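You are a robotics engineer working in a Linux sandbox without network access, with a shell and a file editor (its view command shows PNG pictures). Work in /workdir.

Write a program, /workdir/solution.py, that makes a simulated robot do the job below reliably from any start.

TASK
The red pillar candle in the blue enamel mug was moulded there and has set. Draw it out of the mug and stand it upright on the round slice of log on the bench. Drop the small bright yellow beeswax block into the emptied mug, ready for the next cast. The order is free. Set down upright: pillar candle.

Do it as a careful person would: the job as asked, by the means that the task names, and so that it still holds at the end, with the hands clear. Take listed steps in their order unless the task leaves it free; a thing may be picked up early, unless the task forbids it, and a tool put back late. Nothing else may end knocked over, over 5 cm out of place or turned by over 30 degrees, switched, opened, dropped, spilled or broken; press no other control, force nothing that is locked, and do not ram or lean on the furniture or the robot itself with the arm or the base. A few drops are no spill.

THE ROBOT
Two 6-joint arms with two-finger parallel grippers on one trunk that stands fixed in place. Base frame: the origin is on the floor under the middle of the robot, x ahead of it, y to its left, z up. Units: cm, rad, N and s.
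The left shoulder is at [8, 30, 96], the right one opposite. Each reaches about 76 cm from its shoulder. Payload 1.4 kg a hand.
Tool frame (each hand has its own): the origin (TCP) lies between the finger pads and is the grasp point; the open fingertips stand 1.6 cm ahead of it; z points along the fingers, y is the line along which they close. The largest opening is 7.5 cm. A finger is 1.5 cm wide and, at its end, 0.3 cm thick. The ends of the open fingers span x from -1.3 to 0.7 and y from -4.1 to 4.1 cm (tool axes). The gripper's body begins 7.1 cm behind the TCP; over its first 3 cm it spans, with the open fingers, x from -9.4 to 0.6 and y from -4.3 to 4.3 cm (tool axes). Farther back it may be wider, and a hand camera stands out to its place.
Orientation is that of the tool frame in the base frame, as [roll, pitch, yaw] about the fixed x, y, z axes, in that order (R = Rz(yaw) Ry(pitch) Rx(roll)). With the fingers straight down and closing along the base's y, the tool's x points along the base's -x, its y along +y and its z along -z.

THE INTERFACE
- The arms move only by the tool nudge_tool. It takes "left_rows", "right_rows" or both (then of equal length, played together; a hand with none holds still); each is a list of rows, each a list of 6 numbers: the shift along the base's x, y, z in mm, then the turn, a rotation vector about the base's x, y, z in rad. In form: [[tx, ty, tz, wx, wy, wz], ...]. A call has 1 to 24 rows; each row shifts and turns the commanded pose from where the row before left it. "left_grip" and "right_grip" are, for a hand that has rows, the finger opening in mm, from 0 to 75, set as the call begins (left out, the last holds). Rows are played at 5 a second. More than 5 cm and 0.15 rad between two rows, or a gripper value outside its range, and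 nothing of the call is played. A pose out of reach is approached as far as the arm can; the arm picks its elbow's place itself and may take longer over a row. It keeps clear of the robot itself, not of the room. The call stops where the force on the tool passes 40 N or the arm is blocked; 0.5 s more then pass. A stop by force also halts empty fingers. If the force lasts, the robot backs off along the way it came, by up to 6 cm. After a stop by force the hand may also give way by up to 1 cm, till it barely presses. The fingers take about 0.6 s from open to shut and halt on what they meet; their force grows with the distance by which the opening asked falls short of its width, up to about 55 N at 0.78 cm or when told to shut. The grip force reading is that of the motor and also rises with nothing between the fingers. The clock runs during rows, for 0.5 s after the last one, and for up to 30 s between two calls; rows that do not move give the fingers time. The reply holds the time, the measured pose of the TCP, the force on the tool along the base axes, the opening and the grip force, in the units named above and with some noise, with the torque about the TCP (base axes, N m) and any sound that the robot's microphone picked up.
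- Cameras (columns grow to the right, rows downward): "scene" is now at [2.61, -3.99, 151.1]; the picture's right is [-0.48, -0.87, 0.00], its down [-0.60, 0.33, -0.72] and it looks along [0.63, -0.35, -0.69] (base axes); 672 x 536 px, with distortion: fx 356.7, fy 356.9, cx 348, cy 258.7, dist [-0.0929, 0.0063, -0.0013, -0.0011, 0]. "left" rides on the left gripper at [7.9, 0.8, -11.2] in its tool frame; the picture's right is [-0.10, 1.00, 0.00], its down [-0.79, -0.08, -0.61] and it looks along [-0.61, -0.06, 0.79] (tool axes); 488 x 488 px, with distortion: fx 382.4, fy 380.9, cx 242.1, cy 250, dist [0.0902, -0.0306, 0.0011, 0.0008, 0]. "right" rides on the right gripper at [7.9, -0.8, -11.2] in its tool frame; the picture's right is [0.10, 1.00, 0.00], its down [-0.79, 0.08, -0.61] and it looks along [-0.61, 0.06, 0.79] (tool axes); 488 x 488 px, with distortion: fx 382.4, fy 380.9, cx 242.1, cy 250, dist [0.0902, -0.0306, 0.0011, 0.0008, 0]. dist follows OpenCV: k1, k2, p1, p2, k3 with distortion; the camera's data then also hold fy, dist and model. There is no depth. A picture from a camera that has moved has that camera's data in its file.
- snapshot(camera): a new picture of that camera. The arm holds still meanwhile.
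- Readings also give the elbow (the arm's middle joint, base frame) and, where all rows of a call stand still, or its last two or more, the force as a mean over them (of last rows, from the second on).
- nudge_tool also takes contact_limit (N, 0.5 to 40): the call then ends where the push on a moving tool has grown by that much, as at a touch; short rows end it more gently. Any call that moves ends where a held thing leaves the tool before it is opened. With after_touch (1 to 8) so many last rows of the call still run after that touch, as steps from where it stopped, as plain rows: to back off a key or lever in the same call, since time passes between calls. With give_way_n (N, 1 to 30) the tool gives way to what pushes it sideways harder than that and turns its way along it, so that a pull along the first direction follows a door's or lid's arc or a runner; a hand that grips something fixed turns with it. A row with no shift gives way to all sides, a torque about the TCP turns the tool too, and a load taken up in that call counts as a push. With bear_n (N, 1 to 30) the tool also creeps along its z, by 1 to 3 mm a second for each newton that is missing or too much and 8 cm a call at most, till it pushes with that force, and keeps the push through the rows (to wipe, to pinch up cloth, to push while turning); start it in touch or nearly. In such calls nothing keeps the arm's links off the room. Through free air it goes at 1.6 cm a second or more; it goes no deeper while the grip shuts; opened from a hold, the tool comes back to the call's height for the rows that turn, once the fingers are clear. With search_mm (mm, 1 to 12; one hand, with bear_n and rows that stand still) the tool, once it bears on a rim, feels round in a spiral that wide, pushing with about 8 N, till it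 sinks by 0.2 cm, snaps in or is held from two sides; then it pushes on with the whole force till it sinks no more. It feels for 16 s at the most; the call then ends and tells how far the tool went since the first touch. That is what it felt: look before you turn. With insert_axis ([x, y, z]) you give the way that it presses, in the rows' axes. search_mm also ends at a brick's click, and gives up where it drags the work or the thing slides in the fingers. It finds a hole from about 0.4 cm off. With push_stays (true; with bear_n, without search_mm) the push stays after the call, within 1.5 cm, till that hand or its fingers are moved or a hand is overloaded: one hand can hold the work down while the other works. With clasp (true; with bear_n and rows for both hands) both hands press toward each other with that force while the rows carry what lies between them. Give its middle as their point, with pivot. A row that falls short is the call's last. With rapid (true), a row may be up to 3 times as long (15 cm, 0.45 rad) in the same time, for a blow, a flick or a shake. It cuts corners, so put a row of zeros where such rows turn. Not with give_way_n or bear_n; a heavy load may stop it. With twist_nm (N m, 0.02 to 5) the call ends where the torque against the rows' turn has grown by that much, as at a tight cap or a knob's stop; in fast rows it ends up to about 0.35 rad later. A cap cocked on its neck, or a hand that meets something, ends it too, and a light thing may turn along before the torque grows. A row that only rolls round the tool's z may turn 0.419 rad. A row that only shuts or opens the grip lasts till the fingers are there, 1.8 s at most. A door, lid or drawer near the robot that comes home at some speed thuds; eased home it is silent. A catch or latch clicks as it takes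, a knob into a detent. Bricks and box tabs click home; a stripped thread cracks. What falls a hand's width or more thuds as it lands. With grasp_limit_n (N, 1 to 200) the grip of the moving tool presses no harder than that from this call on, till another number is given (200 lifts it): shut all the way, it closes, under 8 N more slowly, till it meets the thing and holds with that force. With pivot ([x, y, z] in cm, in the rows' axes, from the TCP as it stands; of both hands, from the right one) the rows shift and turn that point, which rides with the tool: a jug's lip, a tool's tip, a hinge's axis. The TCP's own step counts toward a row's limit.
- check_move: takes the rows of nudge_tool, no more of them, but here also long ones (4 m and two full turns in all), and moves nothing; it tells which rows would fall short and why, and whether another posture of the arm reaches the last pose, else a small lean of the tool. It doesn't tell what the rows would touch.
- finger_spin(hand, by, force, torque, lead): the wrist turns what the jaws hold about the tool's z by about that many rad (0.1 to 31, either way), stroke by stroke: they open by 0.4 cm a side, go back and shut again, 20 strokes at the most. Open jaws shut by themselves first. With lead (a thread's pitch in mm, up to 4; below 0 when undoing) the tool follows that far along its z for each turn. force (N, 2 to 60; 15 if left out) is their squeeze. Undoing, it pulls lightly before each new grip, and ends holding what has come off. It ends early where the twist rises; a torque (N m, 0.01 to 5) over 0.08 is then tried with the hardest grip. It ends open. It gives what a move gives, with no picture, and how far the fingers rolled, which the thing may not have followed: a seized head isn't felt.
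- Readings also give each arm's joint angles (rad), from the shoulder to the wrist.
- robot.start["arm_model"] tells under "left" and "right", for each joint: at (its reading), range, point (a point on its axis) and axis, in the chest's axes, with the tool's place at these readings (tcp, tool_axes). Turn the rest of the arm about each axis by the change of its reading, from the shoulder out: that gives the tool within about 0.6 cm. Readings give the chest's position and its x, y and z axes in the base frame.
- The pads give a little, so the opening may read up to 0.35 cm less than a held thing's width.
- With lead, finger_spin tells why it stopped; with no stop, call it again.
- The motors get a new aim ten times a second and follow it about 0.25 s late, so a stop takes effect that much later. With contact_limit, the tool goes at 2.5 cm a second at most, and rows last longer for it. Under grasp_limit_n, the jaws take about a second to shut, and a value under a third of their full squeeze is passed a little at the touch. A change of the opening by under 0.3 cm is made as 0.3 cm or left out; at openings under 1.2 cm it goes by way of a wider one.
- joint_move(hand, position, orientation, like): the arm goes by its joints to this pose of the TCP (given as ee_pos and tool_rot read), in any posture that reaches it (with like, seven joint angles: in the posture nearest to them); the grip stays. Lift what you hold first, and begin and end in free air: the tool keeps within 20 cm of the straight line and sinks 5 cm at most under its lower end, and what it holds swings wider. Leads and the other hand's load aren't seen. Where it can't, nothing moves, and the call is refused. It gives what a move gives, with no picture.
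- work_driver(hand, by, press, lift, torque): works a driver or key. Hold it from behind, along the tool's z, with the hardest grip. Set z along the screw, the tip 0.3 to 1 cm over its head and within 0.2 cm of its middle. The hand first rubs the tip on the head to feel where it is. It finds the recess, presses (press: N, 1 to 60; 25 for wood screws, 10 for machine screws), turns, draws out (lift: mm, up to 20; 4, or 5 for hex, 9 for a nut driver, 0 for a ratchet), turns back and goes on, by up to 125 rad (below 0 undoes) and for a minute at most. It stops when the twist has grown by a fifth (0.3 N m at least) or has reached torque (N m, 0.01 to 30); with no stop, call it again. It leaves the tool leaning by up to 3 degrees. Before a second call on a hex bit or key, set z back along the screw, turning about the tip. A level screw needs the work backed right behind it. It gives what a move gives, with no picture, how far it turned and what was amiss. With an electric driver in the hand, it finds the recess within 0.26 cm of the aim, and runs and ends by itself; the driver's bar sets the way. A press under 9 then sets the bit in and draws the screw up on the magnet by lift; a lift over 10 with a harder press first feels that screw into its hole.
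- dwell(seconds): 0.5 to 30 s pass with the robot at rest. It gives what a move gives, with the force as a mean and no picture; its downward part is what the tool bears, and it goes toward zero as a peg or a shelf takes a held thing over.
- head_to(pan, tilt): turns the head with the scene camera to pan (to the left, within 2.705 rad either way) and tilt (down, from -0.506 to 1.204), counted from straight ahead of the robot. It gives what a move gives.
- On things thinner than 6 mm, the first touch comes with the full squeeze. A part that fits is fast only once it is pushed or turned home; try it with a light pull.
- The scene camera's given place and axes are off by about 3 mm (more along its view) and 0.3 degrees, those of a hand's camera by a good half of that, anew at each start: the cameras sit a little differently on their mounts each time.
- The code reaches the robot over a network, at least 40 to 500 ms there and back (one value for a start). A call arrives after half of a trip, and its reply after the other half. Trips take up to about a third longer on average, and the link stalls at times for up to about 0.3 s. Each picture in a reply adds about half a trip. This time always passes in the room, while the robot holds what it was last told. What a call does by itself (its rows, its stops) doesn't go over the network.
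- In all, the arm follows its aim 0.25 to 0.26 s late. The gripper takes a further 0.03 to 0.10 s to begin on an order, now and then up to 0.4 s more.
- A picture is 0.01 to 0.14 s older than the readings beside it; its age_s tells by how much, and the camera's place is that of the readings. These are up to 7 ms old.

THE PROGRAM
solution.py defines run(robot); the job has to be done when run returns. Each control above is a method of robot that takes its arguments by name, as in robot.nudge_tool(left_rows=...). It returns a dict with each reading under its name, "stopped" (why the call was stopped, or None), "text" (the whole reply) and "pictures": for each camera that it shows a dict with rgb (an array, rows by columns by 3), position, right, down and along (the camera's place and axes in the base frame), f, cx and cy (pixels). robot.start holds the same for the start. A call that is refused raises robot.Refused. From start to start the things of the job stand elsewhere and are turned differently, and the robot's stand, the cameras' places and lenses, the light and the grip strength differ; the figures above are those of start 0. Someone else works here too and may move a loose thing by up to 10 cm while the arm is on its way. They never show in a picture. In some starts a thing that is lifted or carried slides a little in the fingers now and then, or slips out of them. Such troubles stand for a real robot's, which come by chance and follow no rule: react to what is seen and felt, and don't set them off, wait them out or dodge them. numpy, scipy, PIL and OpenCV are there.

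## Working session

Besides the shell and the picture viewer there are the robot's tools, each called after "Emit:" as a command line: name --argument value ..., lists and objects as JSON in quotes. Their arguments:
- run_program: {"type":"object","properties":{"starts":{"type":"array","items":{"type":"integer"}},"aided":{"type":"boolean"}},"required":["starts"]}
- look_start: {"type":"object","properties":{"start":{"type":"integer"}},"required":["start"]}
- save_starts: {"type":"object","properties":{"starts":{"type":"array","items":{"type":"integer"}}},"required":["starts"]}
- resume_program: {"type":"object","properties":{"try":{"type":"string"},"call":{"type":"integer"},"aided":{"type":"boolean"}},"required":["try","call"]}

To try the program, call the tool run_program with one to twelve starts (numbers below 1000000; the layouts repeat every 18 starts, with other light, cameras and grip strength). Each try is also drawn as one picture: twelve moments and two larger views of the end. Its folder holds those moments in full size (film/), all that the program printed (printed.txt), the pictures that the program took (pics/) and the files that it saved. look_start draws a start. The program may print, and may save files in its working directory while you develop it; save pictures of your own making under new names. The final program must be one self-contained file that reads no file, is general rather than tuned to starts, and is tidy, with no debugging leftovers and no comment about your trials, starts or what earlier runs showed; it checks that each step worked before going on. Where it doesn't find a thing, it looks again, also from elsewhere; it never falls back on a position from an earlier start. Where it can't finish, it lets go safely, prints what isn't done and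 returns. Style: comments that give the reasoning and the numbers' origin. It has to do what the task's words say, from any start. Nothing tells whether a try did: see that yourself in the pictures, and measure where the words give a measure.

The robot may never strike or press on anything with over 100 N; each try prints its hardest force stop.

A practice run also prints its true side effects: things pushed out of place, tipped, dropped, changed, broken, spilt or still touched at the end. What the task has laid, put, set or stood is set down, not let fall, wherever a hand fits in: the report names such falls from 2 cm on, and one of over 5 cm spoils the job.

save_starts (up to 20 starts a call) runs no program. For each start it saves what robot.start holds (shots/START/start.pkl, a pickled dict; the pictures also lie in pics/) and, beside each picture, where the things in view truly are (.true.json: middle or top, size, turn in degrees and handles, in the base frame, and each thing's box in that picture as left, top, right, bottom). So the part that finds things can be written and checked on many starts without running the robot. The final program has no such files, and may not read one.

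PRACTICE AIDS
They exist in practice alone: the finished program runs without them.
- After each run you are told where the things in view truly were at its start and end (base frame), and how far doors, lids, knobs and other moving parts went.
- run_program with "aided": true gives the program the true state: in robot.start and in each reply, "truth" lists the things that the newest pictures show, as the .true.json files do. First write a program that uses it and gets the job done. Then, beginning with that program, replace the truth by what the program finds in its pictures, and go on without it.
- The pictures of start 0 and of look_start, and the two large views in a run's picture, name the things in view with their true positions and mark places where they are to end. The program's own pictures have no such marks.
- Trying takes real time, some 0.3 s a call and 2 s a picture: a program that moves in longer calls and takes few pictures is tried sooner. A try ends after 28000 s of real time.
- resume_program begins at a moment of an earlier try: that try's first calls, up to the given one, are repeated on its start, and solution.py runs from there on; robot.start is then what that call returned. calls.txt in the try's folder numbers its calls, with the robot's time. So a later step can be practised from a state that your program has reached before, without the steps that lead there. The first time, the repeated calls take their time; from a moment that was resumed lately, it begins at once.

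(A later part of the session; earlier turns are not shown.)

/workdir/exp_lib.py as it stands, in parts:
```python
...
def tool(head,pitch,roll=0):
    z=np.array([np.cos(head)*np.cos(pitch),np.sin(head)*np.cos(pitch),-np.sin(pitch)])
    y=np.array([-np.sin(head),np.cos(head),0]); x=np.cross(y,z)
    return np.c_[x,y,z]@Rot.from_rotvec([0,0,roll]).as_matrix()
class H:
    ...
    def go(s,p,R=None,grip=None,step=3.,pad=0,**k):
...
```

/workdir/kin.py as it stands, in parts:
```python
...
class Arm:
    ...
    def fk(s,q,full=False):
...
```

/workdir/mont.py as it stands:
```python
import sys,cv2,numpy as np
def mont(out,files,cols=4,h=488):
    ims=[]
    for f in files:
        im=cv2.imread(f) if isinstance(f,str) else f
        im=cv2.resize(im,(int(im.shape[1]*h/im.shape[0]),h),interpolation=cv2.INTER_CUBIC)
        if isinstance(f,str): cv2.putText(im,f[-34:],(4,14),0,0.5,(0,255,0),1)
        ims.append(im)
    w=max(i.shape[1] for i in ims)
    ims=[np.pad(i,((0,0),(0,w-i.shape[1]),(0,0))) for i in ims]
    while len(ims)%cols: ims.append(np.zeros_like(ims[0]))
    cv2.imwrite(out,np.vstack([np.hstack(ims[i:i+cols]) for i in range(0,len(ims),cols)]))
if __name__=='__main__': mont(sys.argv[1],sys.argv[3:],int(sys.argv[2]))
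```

```bash
cd /workdir; cat $(ls -d runs/* | tail -1)/printed.txt | cut -c1-220
```

```text
t=1.5 cmd [ 30. -30.  98.] err [-0.18  0.19 -0.4 ] [-0.09  0.27  0.07] F [-2.2, -1.9, -4.0] w 7.51 0.0 None []
t=4.2 cmd [ 40.16 -25.47 107.3 ] err [0.03 0.08 0.21] [ 0.23  0.33 -0.07] F [1.1, -1.4, 2.5] w 7.51 0.0 None []
t=6.2 cmd [ 50.07 -24.15 103.3 ] err [-0.17  0.07 -0.5 ] [ 0.15  0.9  -0.18] F [-4.0, 0.0, -0.1] w 7.51 0.0 None []
t=9.4 cmd [ 59.49 -22.9  103.3 ] err [-0.24 -0.02  0.1 ] [ 0.29 -0.18 -0.29] F [-3.4, -0.4, -2.0] w 7.51 0.0 None []
t=12.0 cmd [ 59.49 -22.9  103.3 ] err [-0.21 -0.06  0.14] [ 0.27 -0.24 -0.29] F [-2.5, -0.4, 0.6] w 6.29 54.7 None []
       pillar candle [58.0, -23.0, 99.6] -90.0 0 [92.6, 106.6]       enamel mug [59.9, -23.1, 96.3] 0.0 0 [92.0, 100.5]
[0.133, 0.215, 0.0, 2.002, -0.478, 1.574, 0.005] [0.07, 0.0, 0.03]
t=13.5 cmd [ 59.49 -22.9  104.  ] err [-0.16 -0.04 -0.53] [ 0.17  0.5  -0.29] F [-3.8, -0.4, -2.9] w 6.29 55.0 None []
   meas [ 59.33 -22.94 103.47] [0.133, 0.215, 0.0, 1.986, -0.447, 1.574, 0.005] [0.09, -0.25, 0.0]
       pillar candle [58.0, -23.0, 99.6] -90.0 1 [92.6, 106.7]       enamel mug [59.9, -23.1, 96.3] 0.0 0 [92.0, 100.5]
t=15.0 cmd [ 59.45 -22.92 104.7 ] err [-0.12 -0.05 -1.19] [ 0.08  1.43 -0.18] F [-2.0, -0.7, -3.3] w 6.29 55.0 None []
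   meas [ 59.33 -22.97 103.51] [0.131, 0.215, 0.0, 1.979, -0.435, 1.574, 0.005] [0.07, -0.29, -0.04]
       pillar candle [58.0, -23.0, 99.7] -90.0 1 [92.6, 106.7]       enamel mug [59.9, -23.1, 96.3] 0.0 0 [92.0, 100.5]
t=16.6 cmd [ 59.42 -22.91 105.4 ] err [-0.09  0.01 -1.84] [-0.06  2.47 -0.02] F [-0.3, 0.0, -4.4] w 6.29 55.0 None []
   meas [ 59.33 -22.9  103.56] [0.133, 0.215, 0.0, 1.977, -0.428, 1.574, 0.005] [0.08, -0.26, -0.02]
       pillar candle [58.0, -23.0, 99.7] -90.0 1 [92.6, 106.8]       enamel mug [59.9, -23.1, 96.3] 0.0 0 [92.0, 100.5]
t=18.1 cmd [ 59.38 -22.95 106.1 ] err [-0.06 -0.03 -2.5 ] [-0.18  3.58 -0.06] F [3.5, -0.1, -4.0] w 6.29 55.4 None []
   meas [ 59.32 -22.98 103.6 ] [0.131, 0.213, 0.0, 1.974, -0.422, 1.573, 0.005] [0.07, -0.19, 0.0]
       pillar candle [58.0, -23.0, 99.7] -90.0 1 [92.6, 106.8]       enamel mug [59.9, -23.1, 96.3] 0.0 0 [92.0, 100.5]
t=19.6 cmd [ 59.35 -22.94 106.8 ] err [-0.19 -0.07 -3.16] [-0.44  4.95  0.13] F [3.6, 1.5, -4.2] w 6.29 55.2 None []
   meas [ 59.16 -23.01 103.64] [0.131, 0.208, 0.0, 1.974, -0.412, 1.574, 0.003] [0.06, -0.2, -0.02]
       pillar candle [57.8, -23.1, 99.7] -90.0 2 [92.6, 106.8]       enamel mug [59.9, -23.1, 96.3] 0.0 0 [92.0, 100.5]
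t=21.0 cmd [ 59.44 -22.9  107.5 ] err [-0.29 -0.08 -3.84] [-0.65  6.26  0.22] F [3.6, 0.4, -4.8] w 6.29 54.7 None []
   meas [ 59.15 -22.98 103.66] [0.133, 0.206, 0.0, 1.974, -0.412, 1.574, 0.003] [0.04, -0.15, 0.01]
       pillar candle [57.8, -23.1, 99.7] -90.0 2 [92.6, 106.8]       enamel mug [59.9, -23.1, 96.3] 0.0 0 [92.0, 100.5]
t=22.5 cmd [ 59.53 -22.89 108.2 ] err [-0.36 -0.13 -4.5 ] [-0.85  7.52 -0.14] F [4.5, 0.2, -4.7] w 6.29 54.8 None []
   meas [ 59.17 -23.02 103.7 ] [0.133, 0.206, 0.0, 1.976, -0.414, 1.581, 0.005] [0.01, -0.15, 0.0]
       pillar candle [57.8, -23.2, 99.7] -90.0 2 [92.6, 106.8]       enamel mug [59.9, -23.1, 96.3] 0.0 0 [92.0, 100.5]
t=24.2 cmd [ 59.61 -22.85 108.9 ] err [-0.51 -0.17 -4.93] [-1.1   8.44  0.12] F [0.7, 0.6, -5.0] w 6.29 54.8 None []
   meas [ 59.1  -23.02 103.97] [0.131, 0.201, 0.0, 1.976, -0.414, 1.574, 0.003] [0.07, -0.03, -0.01]
       pillar candle [57.8, -23.1, 100.0] -90.0 1 [92.9, 107.1]       enamel mug [59.9, -23.1, 96.3] 0.0 0 [92.0, 100.5]
t=25.7 cmd [ 59.73 -22.8  109.6 ] err [-0.62 -0.14 -5.54] [-1.23  9.32  0.21] F [-1.8, -0.2, -7.6] w 6.29 54.2 None []
   meas [ 59.11 -22.94 104.06] [0.133, 0.199, 0.0, 1.974, -0.414, 1.574, 0.003] [0.04, -0.06, 0.02]
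       pillar candle [57.8, -23.1, 100.0] -90.0 1 [92.9, 107.1]       enamel mug [59.9, -23.1, 96.3] 0.0 0 [92.0, 100.5]
t=27.2 cmd [ 59.85 -22.82 110.3 ] err [-0.64 -0.16 -5.79] [-1.31  9.55  0.08] F [1.0, 0.2, -5.9] w 6.29 54.8 None []
   meas [ 59.21 -22.98 104.51] [0.133, 0.197, 0.0, 1.969, -0.417, 1.578, 0.003] [-0.03, 0.05, 0.0]
       pillar candle [57.9, -23.1, 100.5] -90.0 1 [93.4, 107.5]       enamel mug [59.9, -23.1, 96.3] 0.0 0 [92.0, 100.5]
t=29.0 cmd [ 59.9 -22.8 111.8] err [-0.39 -0.17 -5.78] [-1.23  9.12 -0.06] F [4.1, 0.5, -4.6] w 6.29 54.8 None []
   meas [ 59.51 -22.97 106.02] [0.133, 0.188, 0.0, 1.93, -0.382, 1.58, 0.005] [0.04, -0.03, 0.04]
       pillar candle [58.3, -23.1, 102.0] -90.0 0 [94.9, 109.0]       enamel mug [60.0, -23.1, 96.3] 0.0 0 [92.0, 100.5]
t=31.5 cmd [ 59.74 -22.8  113.3 ] err [-0.03 -0.11 -0.44] [-0.07  0.8  -0.06] F [-0.6, 0.5, -0.8] w 0.0 39.9 stopped in row 3 (right hand): the held thing left the tool; the commanded pose is now the measured one []
   meas [ 59.71 -22.91 112.86] [0.131, 0.129, 0.0, 1.855, -0.393, 1.574, 0.007] [-0.01, 0.0, 0.0]
       pillar candle [58.0, -23.0, 99.6] -93.0 0 [92.6, 106.6]       enamel mug [60.0, -23.1, 96.3] 0.0 0 [92.0, 100.5]
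       pillar candle [58.0, -23.0, 99.6] -93.0 0 [92.6, 106.6]       enamel mug [60.0, -23.1, 96.3] 0.0 0 [92.0, 100.5]
```

```bash
cd /workdir; cat exp_lib.py > solution.py; cat >> solution.py <<'EOF'
def run(robot):
    h=H(robot,'right'); l=H(robot,'left')
    log=[]
    def snap(c):
        o=robot.snapshot(camera=c); log.append((h.last,l.last,o))
    h.go([36,-30,102],tool(0,np.radians(60)))
    l.go([36,30,102],tool(0,np.radians(60)))
    robot.head_to(pan=-0.3,tilt=0.7)
    h.go([48,-15,122],tool(0.3,0.0),pad=2)
    snap('scene')
    h.go([48,-15,122],tool(0.3,0.0,1.2),pad=2)
    snap('scene')
    h.go([48,-15,122],tool(0.3,0.0,-1.2),pad=2)
    snap('scene')
    h.go([50,-15,120],tool(0.3,0.0,0),pad=2)
    l.go([36,10,116],tool(-1.3,0.65,0),pad=2)
    snap('left')
    h.go([50,-15,114],tool(0.3,0.0,-1.4),pad=2)
    snap('left')
    h.go([50,-15,114],tool(0.3,0.0,1.4),pad=2)
    snap('left')
    for p in (-2.6,-1.5,1.5,2.6):
        robot.head_to(pan=p,tilt=0.8); snap('scene')
    pickle.dump(log,open('log.pkl','wb'))
EOF
```

```text
(no output)
```

Emit:
run_program --starts '[17]' --aided true

```text
start 17: the program ran to its end; ended at 46 s after 25 calls; force stops 0; side effects: none; picture: runs/005_start17/film.png
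truly, at the start (base frame, cm): pillar candle middle [72.6, -12.0, 99.6], turned -90.0 degrees; plain log slice middle [70.4, 6.5, 92.7], turned 105.0 degrees; beeswax block middle [60.8, -30.9, 93.5], turned 85.0 degrees; wicked candle jar middle [69.6, 24.0, 95.5], turned -90.0 degrees; birdhouse front middle [65.0, 58.0, 92.9], turned 2.0 degrees; old horseshoe middle [64.7, -58.0, 92.5], turned -90.0 degrees; enamel mug middle [74.5, -12.0, 96.3], turned 0.0 degrees
truly, at the end (base frame, cm): pillar candle middle [72.6, -12.0, 99.6], turned -90.0 degrees; beeswax block middle [60.8, -30.9, 93.5], turned 85.0 degrees; enamel mug middle [74.5, -12.0, 96.3], turned 0.0 degrees
truly, parts that move: tumbler switch turns from 0 (shut) to 50 (open) degrees: 0 at the start, 0 to 0 on the way, 0 at the end
t=1.6 cmd [ 36. -30. 102.] err [ 0.17 -0.04  0.11] [-0.28  0.09  0.05] F [-0.1, -1.5, -0.1] w 7.5 0.0 None []
t=3.3 cmd [ 36.  30. 102.] err [0.13 0.01 0.1 ] [-0.08  0.21 -0.14] F [4.5, 0.5, 3.1] w 7.5 0.1 None []
t=7.8 cmd [ 48. -15. 122.] err [-0.13 -0.04 -0.24] [-0.11  0.61 -0.05] F [-2.4, -1.1, -1.5] w 7.5 0.2 None []
t=11.3 cmd [ 48. -15. 122.] err [ 0.16  0.08 -0.19] [-0.5   0.41 -0.09] F [2.3, 0.5, 1.6] w 7.5 0.0 None []
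t=16.9 cmd [ 48. -15. 122.] err [-0.02 -0.14  0.34] [0.34 0.12 0.22] F [-0.1, -0.3, 1.4] w 7.5 0.1 None []
t=20.4 cmd [ 50. -15. 120.] err [-0.23 -0.11 -0.13] [-0.27  0.28 -0.23] F [-3.6, -0.4, -1.5] w 7.5 0.1 None []
t=23.9 cmd [ 36.  10. 116.] err [ 0.1   0.07 -0.06] [ 0.02 -0.12  0.87] F [-3.3, 0.5, -4.2] w 7.5 0.0 None []
t=27.7 cmd [ 50. -15. 114.] err [-0.02 -0.08  0.49] [ 0.34 -0.3  -0.08] F [-0.6, -0.6, 2.3] w 7.5 0.0 None []
t=34.6 cmd [ 50. -15. 114.] err [-0.04  0.    0.42] [-0.25 -0.18  0.03] F [0.2, 0.9, 1.4] w 7.5 0.0 None []
```

```bash
cd /workdir; d=$(ls -d runs/* | tail -1); ls $d $d/pics; python3 mont.py pics/z.png 3 $(ls $d/pics/*.png | grep -v 000_)
```

```text
runs/005_start17:
calls.txt
film
film.png
log.pkl
pics
printed.txt
solution.py

runs/005_start17/pics:
000_left.json
000_left.png
000_right.json
000_right.png
000_scene.json
000_scene.png
006_scene.json
006_scene.png
008_scene.json
008_scene.png
011_scene.json
011_scene.png
015_left.json
015_left.png
017_left.json
017_left.png
021_left.json
021_left.png
023_scene.json
023_scene.png
025_scene.json
025_scene.png
027_scene.json
027_scene.png
029_scene.json
029_scene.png
```

View /workdir/pics/z.png

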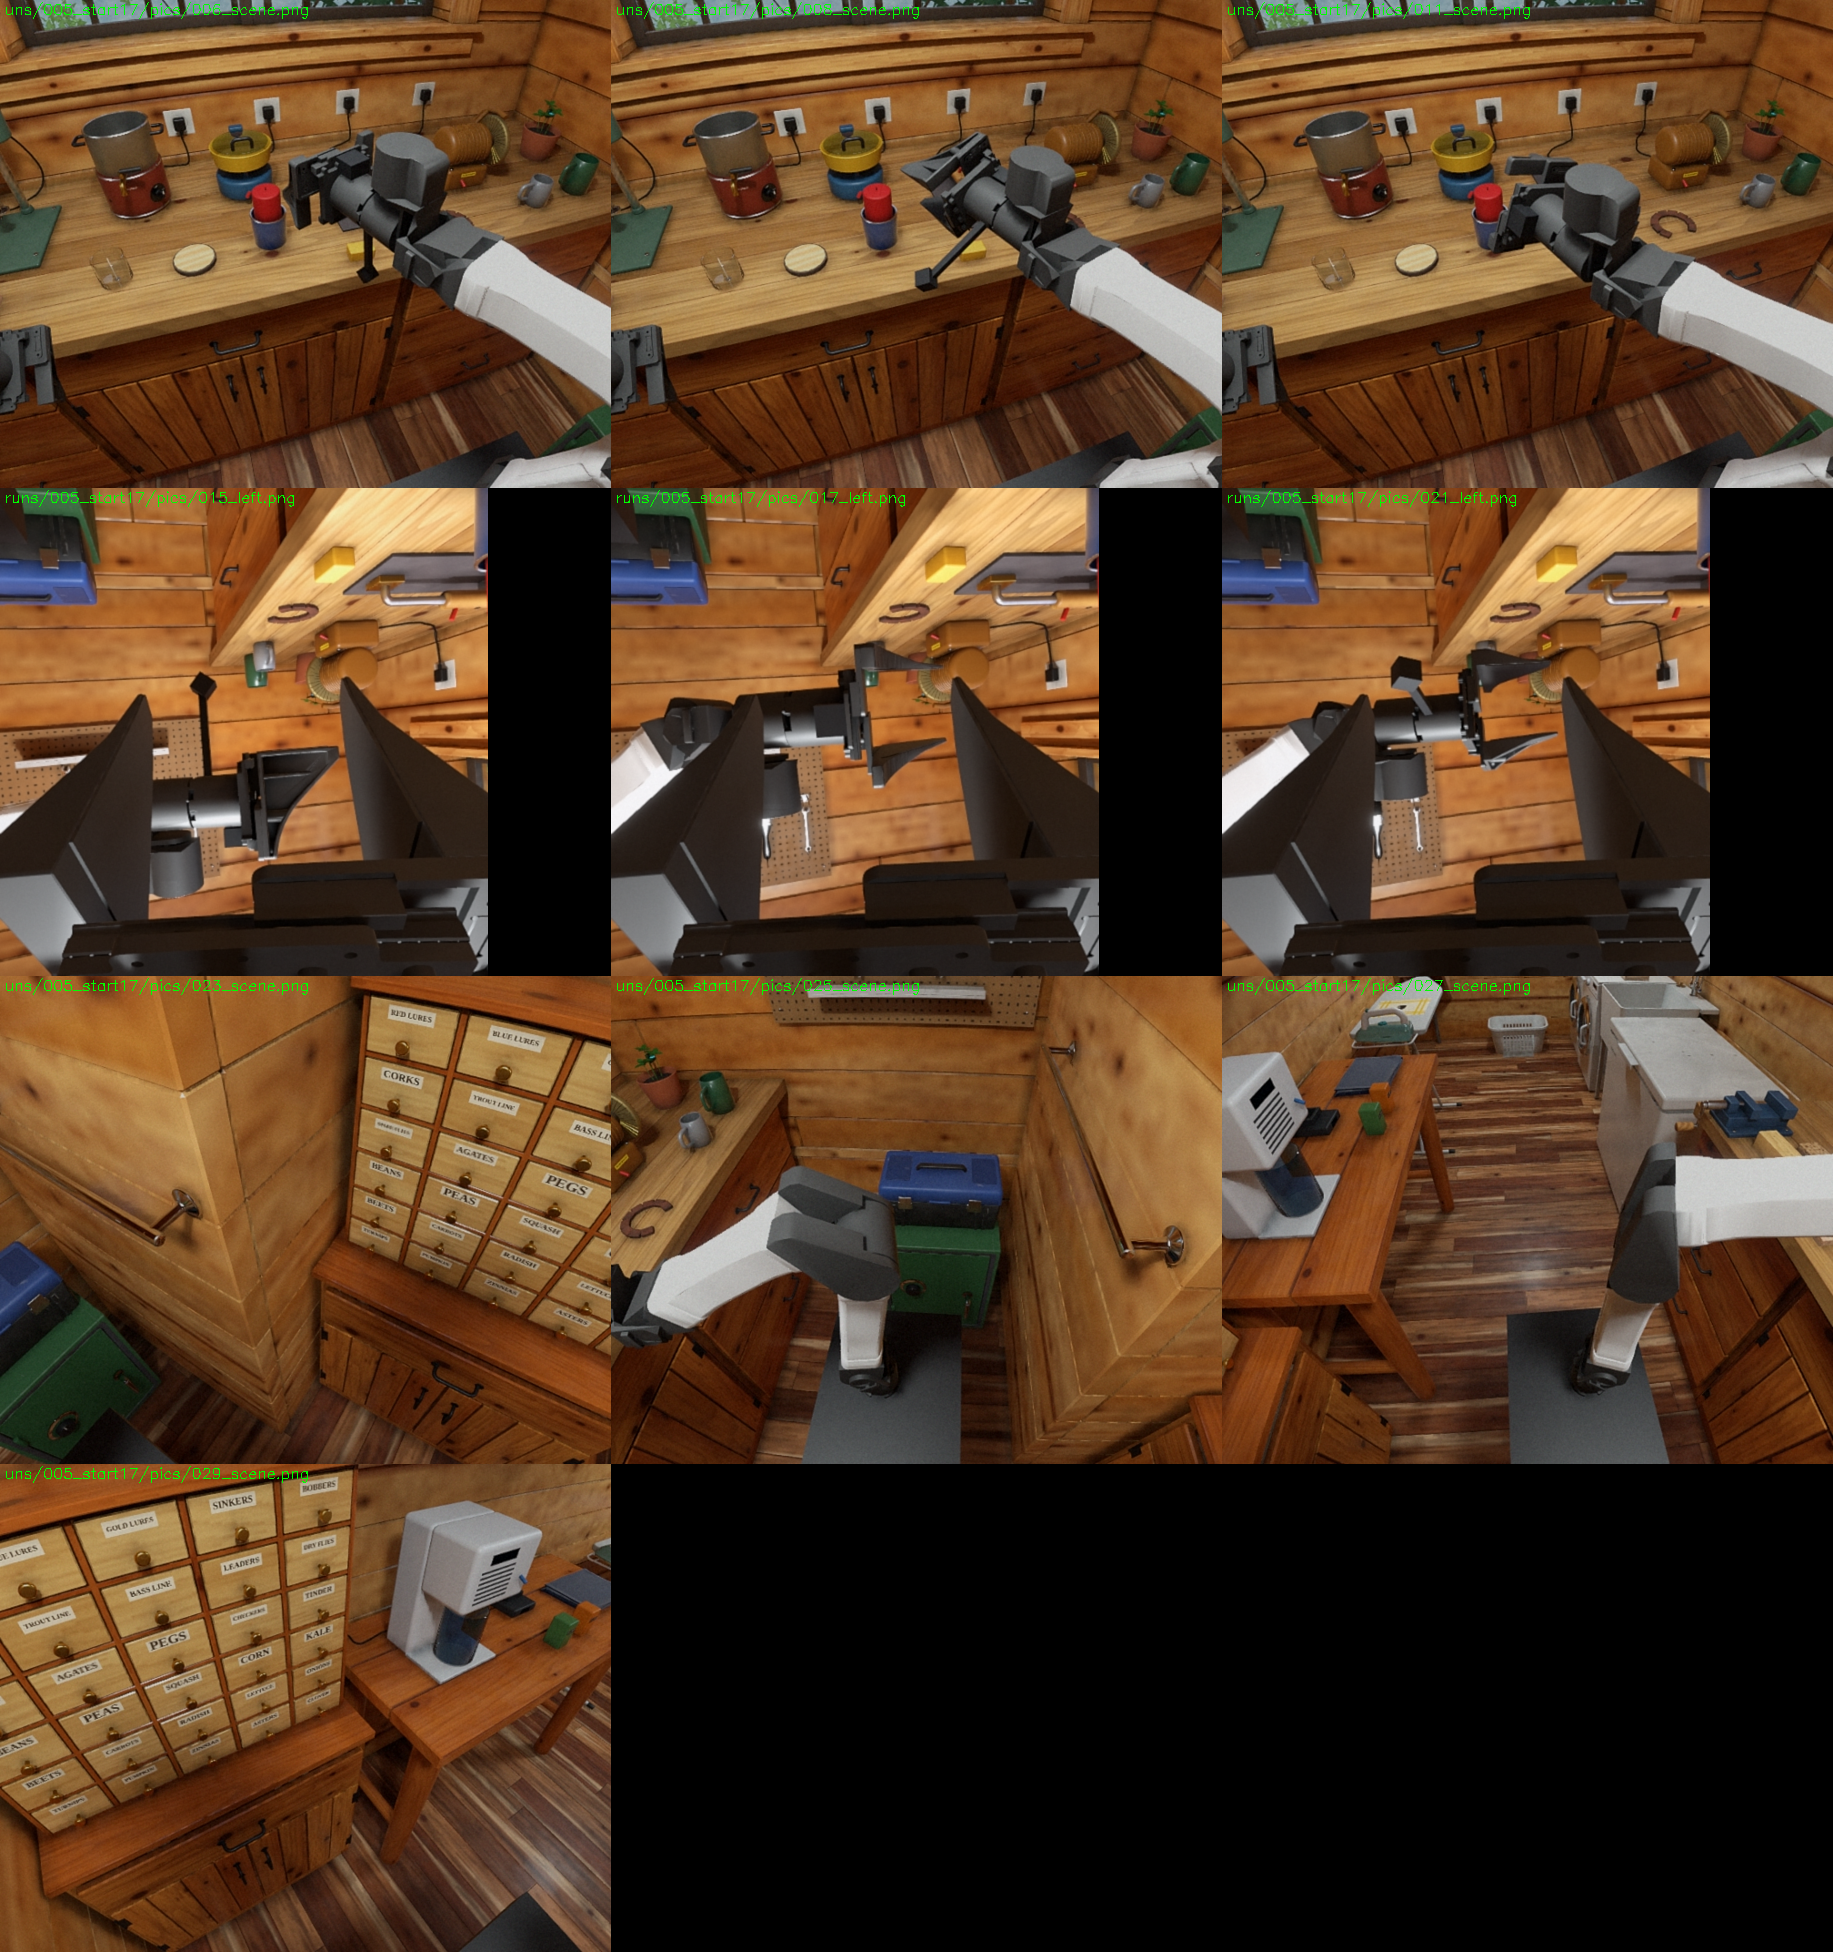

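```bash
cd /workdir; cat > t1.py <<'EOF'
from kin import *
import cv2
np.set_printoptions(precision=3,suppress=True,linewidth=150)
log=pickle.load(open('runs/005_start17/log.pkl','rb'))
d=pickle.load(open('shots/17/start.pkl','rb'))
def proj(P,c):
    R=np.array([c['right'],c['down'],c['along']])
    K=np.array([[c['f'],0,c['cx']],[0,c['fy'],c['cy']],[0,0,1]])
    return cv2.projectPoints((P-c['position'])@R.T,np.zeros(3),np.zeros(3),K,np.array(c['dist'],float))[0][:,0]
for side,k in (('right',0),('left',1)):
  A=Arm(d,side)
  for e in log[:6]:
    o=e[k]; q=np.array(o[side+'_joint angles'])[A.idx]; p,R=A.fk(q)
    print(side,q,p-o[side+'_ee_pos'],np.degrees(Rot.from_matrix(R@Rot.from_euler('xyz',o[side+'_tool_rot']).as_matrix().T).as_rotvec()))
ims=[]
for i,(cam,plane) in {3:('left','xz'),4:('left','yz'),1:('scene','xz')}.items():
    o=log[i][0]; c=log[i][2]['pictures'][cam]
    p=np.array(o['right_ee_pos']);R=Rot.from_euler('xyz',o['right_tool_rot']).as_matrix()
    S=4;im=cv2.resize(c['rgb'][...,::-1],None,fx=S,fy=S,interpolation=cv2.INTER_CUBIC)
    for a in range(-12,13,2):
        for z in range(-24,5,2):
            P=np.array([[a,0,z]]) if plane=='xz' else np.array([[-4,a,z]])
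            u=(proj(P@R.T+p,c)[0]+0.5)*S
            cv2.circle(im,tuple(u.astype(int)),3,(0,255,0) if a%10 and z%10 else (255,255,0),-1)
    u=(proj(np.array([[7.9,-.8,-11.2],[0,0,0]])@R.T+p,c)+.5)*S
    for v in u: cv2.circle(im,tuple(v.astype(int)),5,(0,0,255),-1)
    m=((proj(np.array([[-1,0,-8.]])@R.T+p,c)[0])*S).astype(int)
    ims.append(im[m[1]-450:m[1]+450,max(0,m[0]-400):][:,:800])
cv2.imwrite('pics/z.png',np.hstack(ims))
EOF
python3 t1.py
```

```text
right [ 0.37  -0.239  1.861 -0.042  1.642  0.002] [0.021 0.032 0.011] [ 0.031 -0.079 -0.024]
right [ 0.225 -0.243  1.974 -0.15   1.497  1.194] [-0.003  0.016 -0.025] [0.042 0.058 0.019]
right [ 0.506 -0.232  1.953 -0.15   1.773 -1.194] [ 0.003  0.005 -0.002] [-0.015 -0.    -0.005]
right [ 0.346 -0.185  1.897 -0.134  1.62  -0.003] [-0.002  0.009  0.003] [-0.031  0.065  0.045]
right [ 0.485 -0.126  2.22  -0.532  1.758 -1.398] [ 0.007 -0.051  0.102] [ 0.    -0.113 -0.048]
right [ 0.201 -0.14   2.232 -0.524  1.471  1.395] [-0.006  0.049  0.026] [ 0.013 -0.053  0.015]
left [-0.002 -0.192  1.876  0.937  1.567 -0.003] [-0.003  0.005 -0.011] [-0.021 -0.049 -0.005]
left [-0.002 -0.192  1.876  0.937  1.567 -0.003] [-0.003  0.005 -0.011] [-0.021 -0.049 -0.005]
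left [-0.002 -0.192  1.876  0.937  1.567 -0.003] [-0.003  0.005 -0.011] [-0.021 -0.049 -0.005]
left [ 0.346  0.023  1.25   1.206  0.873 -0.693] [0.032 0.001 0.009] [-0.048 -0.094 -0.088]
left [ 0.346  0.023  1.25   1.206  0.873 -0.693] [0.032 0.001 0.009] [-0.048 -0.094 -0.088]
left [ 0.346  0.023  1.25   1.206  0.873 -0.693] [0.032 0.001 0.009] [-0.048 -0.094 -0.088]
```

View /workdir/pics/z.png

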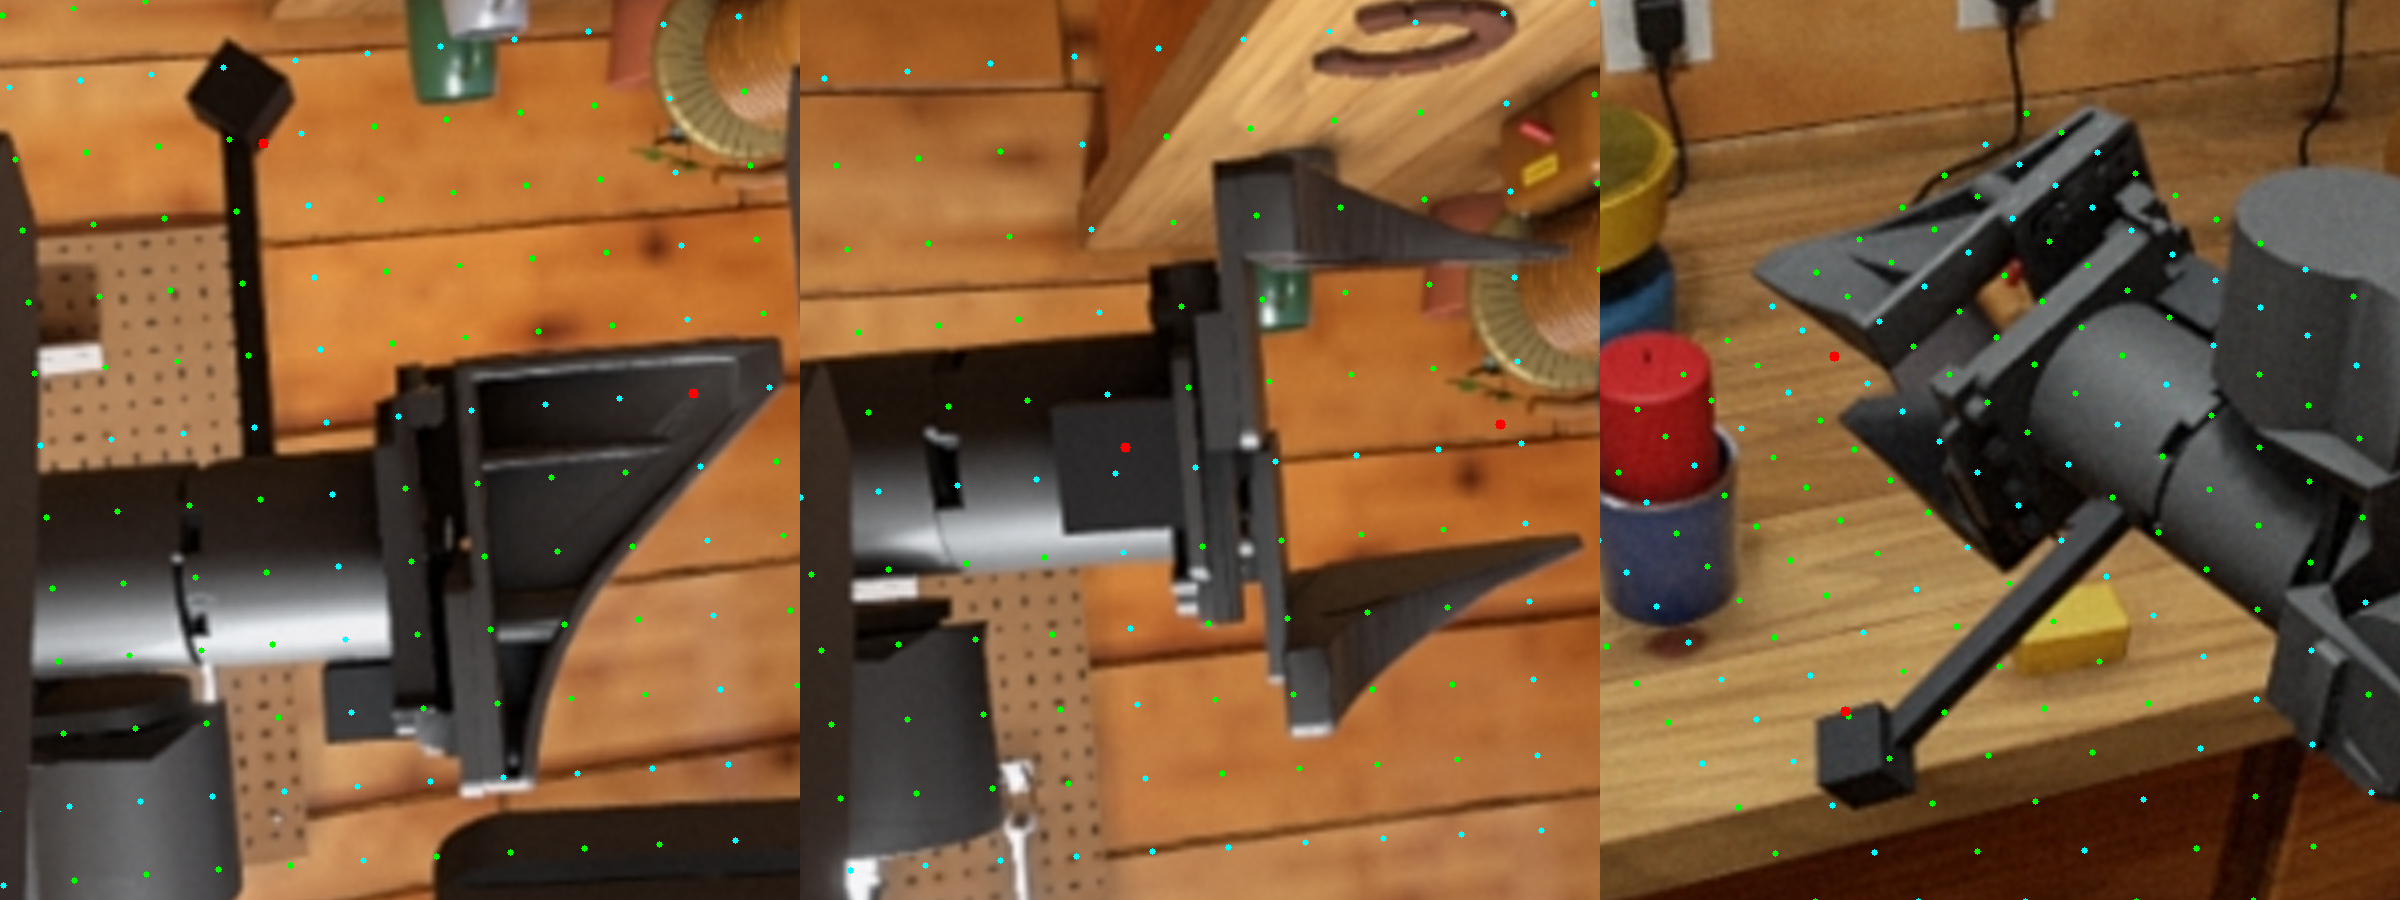

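Emit:
save_starts --starts '[18,19,20,21,22,23,24,25,26,27,28,29,30,31,32,33,34,35]'

```text
shots/18: start.pkl, pics/000_scene.true.json, pics/000_right.true.json, pics/000_left.true.json
shots/19: start.pkl, pics/000_scene.true.json, pics/000_right.true.json, pics/000_left.true.json
shots/20: start.pkl, pics/000_scene.true.json, pics/000_right.true.json, pics/000_left.true.json
shots/21: start.pkl, pics/000_scene.true.json, pics/000_right.true.json, pics/000_left.true.json
shots/22: start.pkl, pics/000_scene.true.json, pics/000_right.true.json, pics/000_left.true.json
shots/23: start.pkl, pics/000_scene.true.json, pics/000_right.true.json, pics/000_left.true.json
shots/24: start.pkl, pics/000_scene.true.json, pics/000_right.true.json, pics/000_left.true.json
shots/25: start.pkl, pics/000_scene.true.json, pics/000_right.true.json, pics/000_left.true.json
shots/26: start.pkl, pics/000_scene.true.json, pics/000_right.true.json, pics/000_left.true.json
shots/27: start.pkl, pics/000_scene.true.json, pics/000_right.true.json, pics/000_left.true.json
shots/28: start.pkl, pics/000_scene.true.json, pics/000_right.true.json, pics/000_left.true.json
shots/29: start.pkl, pics/000_scene.true.json, pics/000_right.true.json, pics/000_left.true.json
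shots/30: start.pkl, pics/000_scene.true.json, pics/000_right.true.json, pics/000_left.true.json
shots/31: start.pkl, pics/000_scene.true.json, pics/000_right.true.json, pics/000_left.true.json
shots/32: start.pkl, pics/000_scene.true.json, pics/000_right.true.json, pics/000_left.true.json
shots/33: start.pkl, pics/000_scene.true.json, pics/000_right.true.json, pics/000_left.true.json
shots/34: start.pkl, pics/000_scene.true.json, pics/000_right.true.json, pics/000_left.true.json
shots/35: start.pkl, pics/000_scene.true.json, pics/000_right.true.json, pics/000_left.true.json
```

```bash
cd /workdir; cat > t2.py <<'EOF'
import pickle,json,cv2,numpy as np
rows=[]
for name,half in (('plain log slice',32),('beeswax block',32)):
  ims=[]
  for s in range(36):
    d=pickle.load(open(f'shots/{s}/start.pkl','rb'))
    t=json.load(open(f'shots/{s}/pics/000_scene.true.json'))
    b=[o for o in t['things'] if o['name']==name and o['centre'][2]>90]
    if not b: ims.append(np.zeros((160,160,3),np.uint8)); continue
    if name[0]=='b' and s>=18: print(s,b[0]['centre'],b[0]['yaw'])
    b=b[0]['box']; cx,cy=(b[0]+b[2])//2,(b[1]+b[3])//2
    ims.append(cv2.resize(d['pictures']['scene']['rgb'][cy-half:cy+half,cx-half:cx+half],(160,160),interpolation=cv2.INTER_CUBIC))
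  rows+=[np.hstack(ims[i:i+12]) for i in (0,12,24)]
cv2.imwrite('pics/z.png',np.vstack(rows)[...,::-1])
EOF
python3 t2.py
```

```text
Traceback (most recent call last):
  File "/workdir/t2.py", line 11, in <module>
    b=b[0]['box']; cx,cy=(b[0]+b[2])//2,(b[1]+b[3])//2
      ~~~~^^^^^^^
KeyError: 'box'
```

View /workdir/pics/z.png

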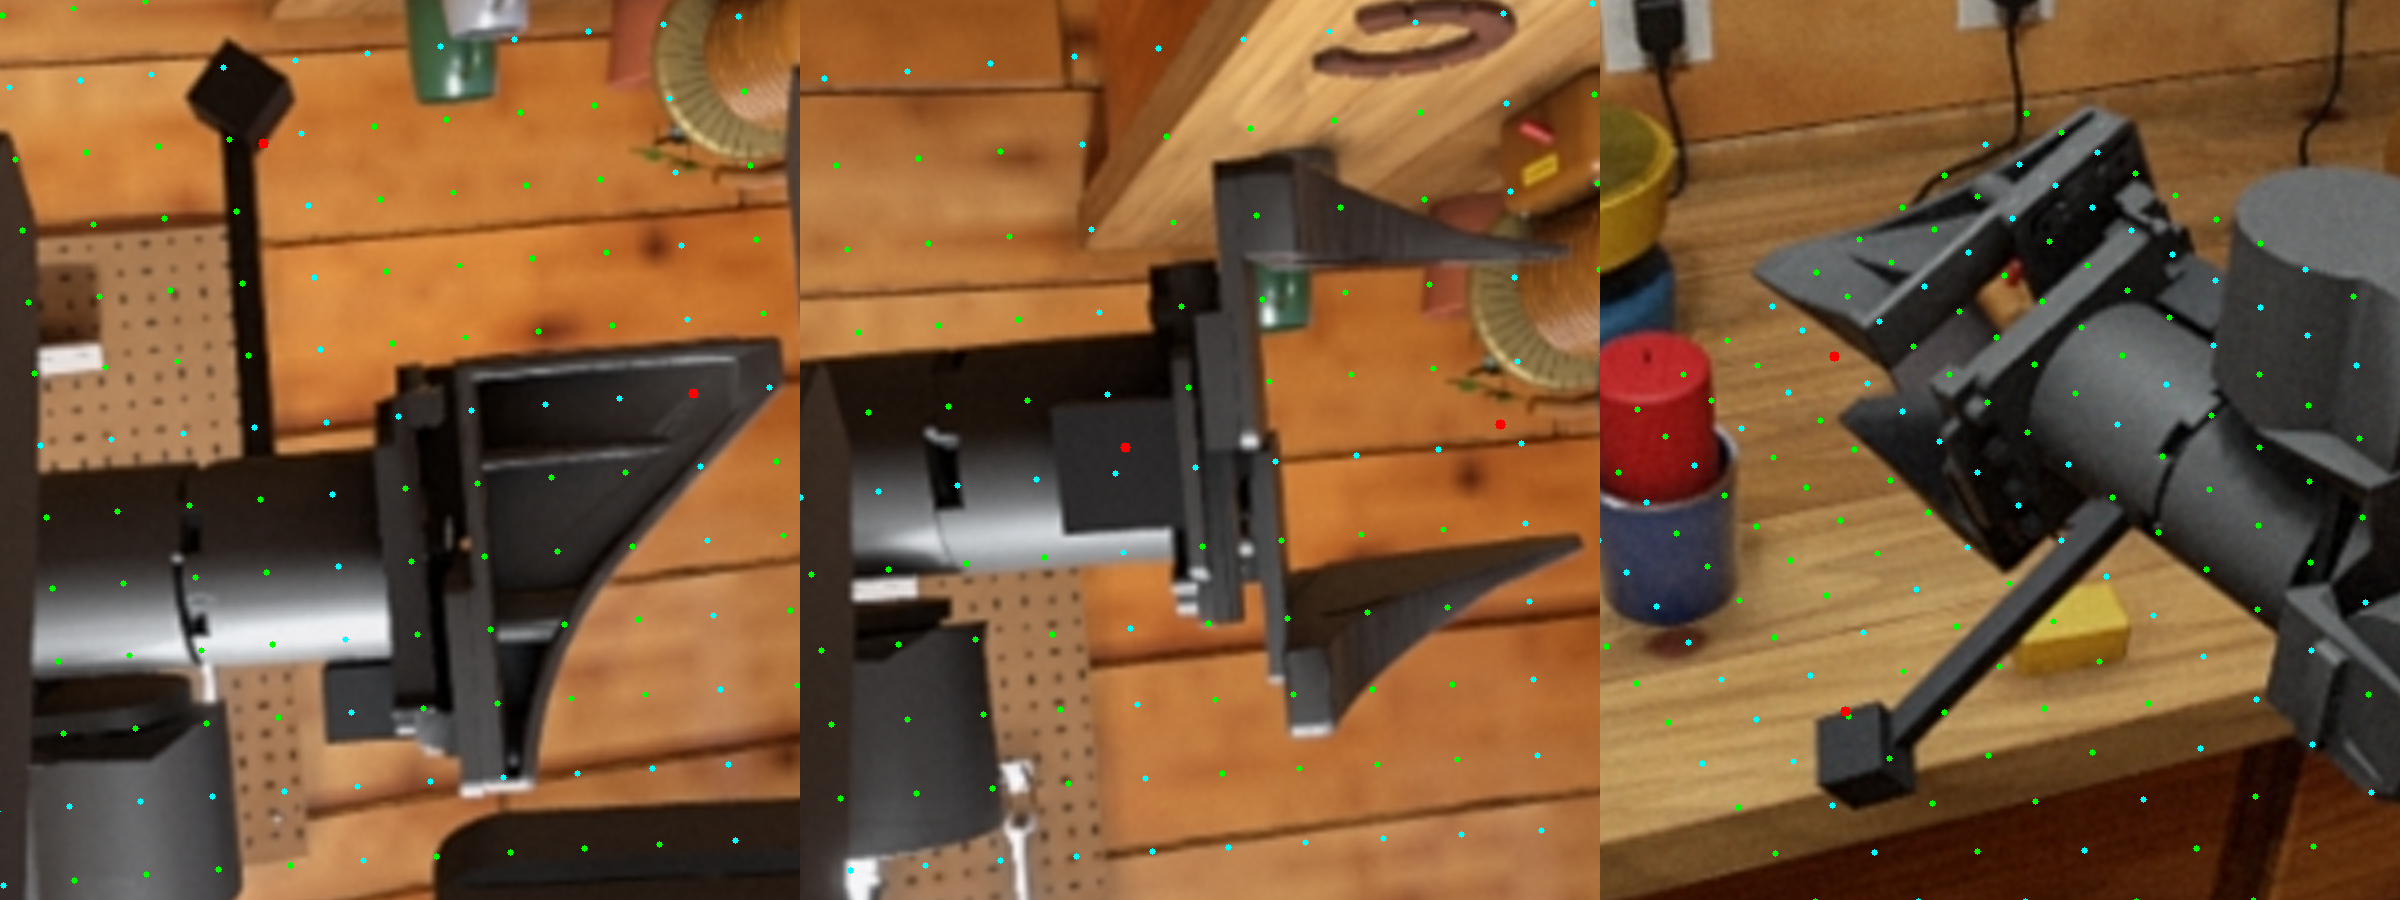

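```bash
cd /workdir; sed -i "s/o\['centre'\]\[2\]>90\]/o['centre'][2]>90 and 'box' in o]/" t2.py; python3 t2.py
```

```text
18 [55.1, -35.5, 93.5] -56.0
19 [67.0, -16.4, 93.5] -6.0
20 [60.9, -15.8, 93.5] -175.0
21 [59.7, -23.1, 93.5] 43.0
22 [59.0, -12.6, 93.5] -173.0
24 [57.1, -34.3, 93.5] 131.0
25 [58.5, -34.0, 93.5] 51.0
26 [55.5, -24.1, 93.5] 80.0
27 [55.7, -28.3, 93.5] 82.0
29 [57.9, -28.5, 93.5] 54.0
31 [60.5, -4.9, 93.5] -158.0
32 [64.5, -17.8, 93.5] 179.0
33 [57.3, -27.0, 93.5] -142.0
34 [54.6, -33.1, 93.5] 53.0
35 [60.8, -30.9, 93.5] 85.0
```

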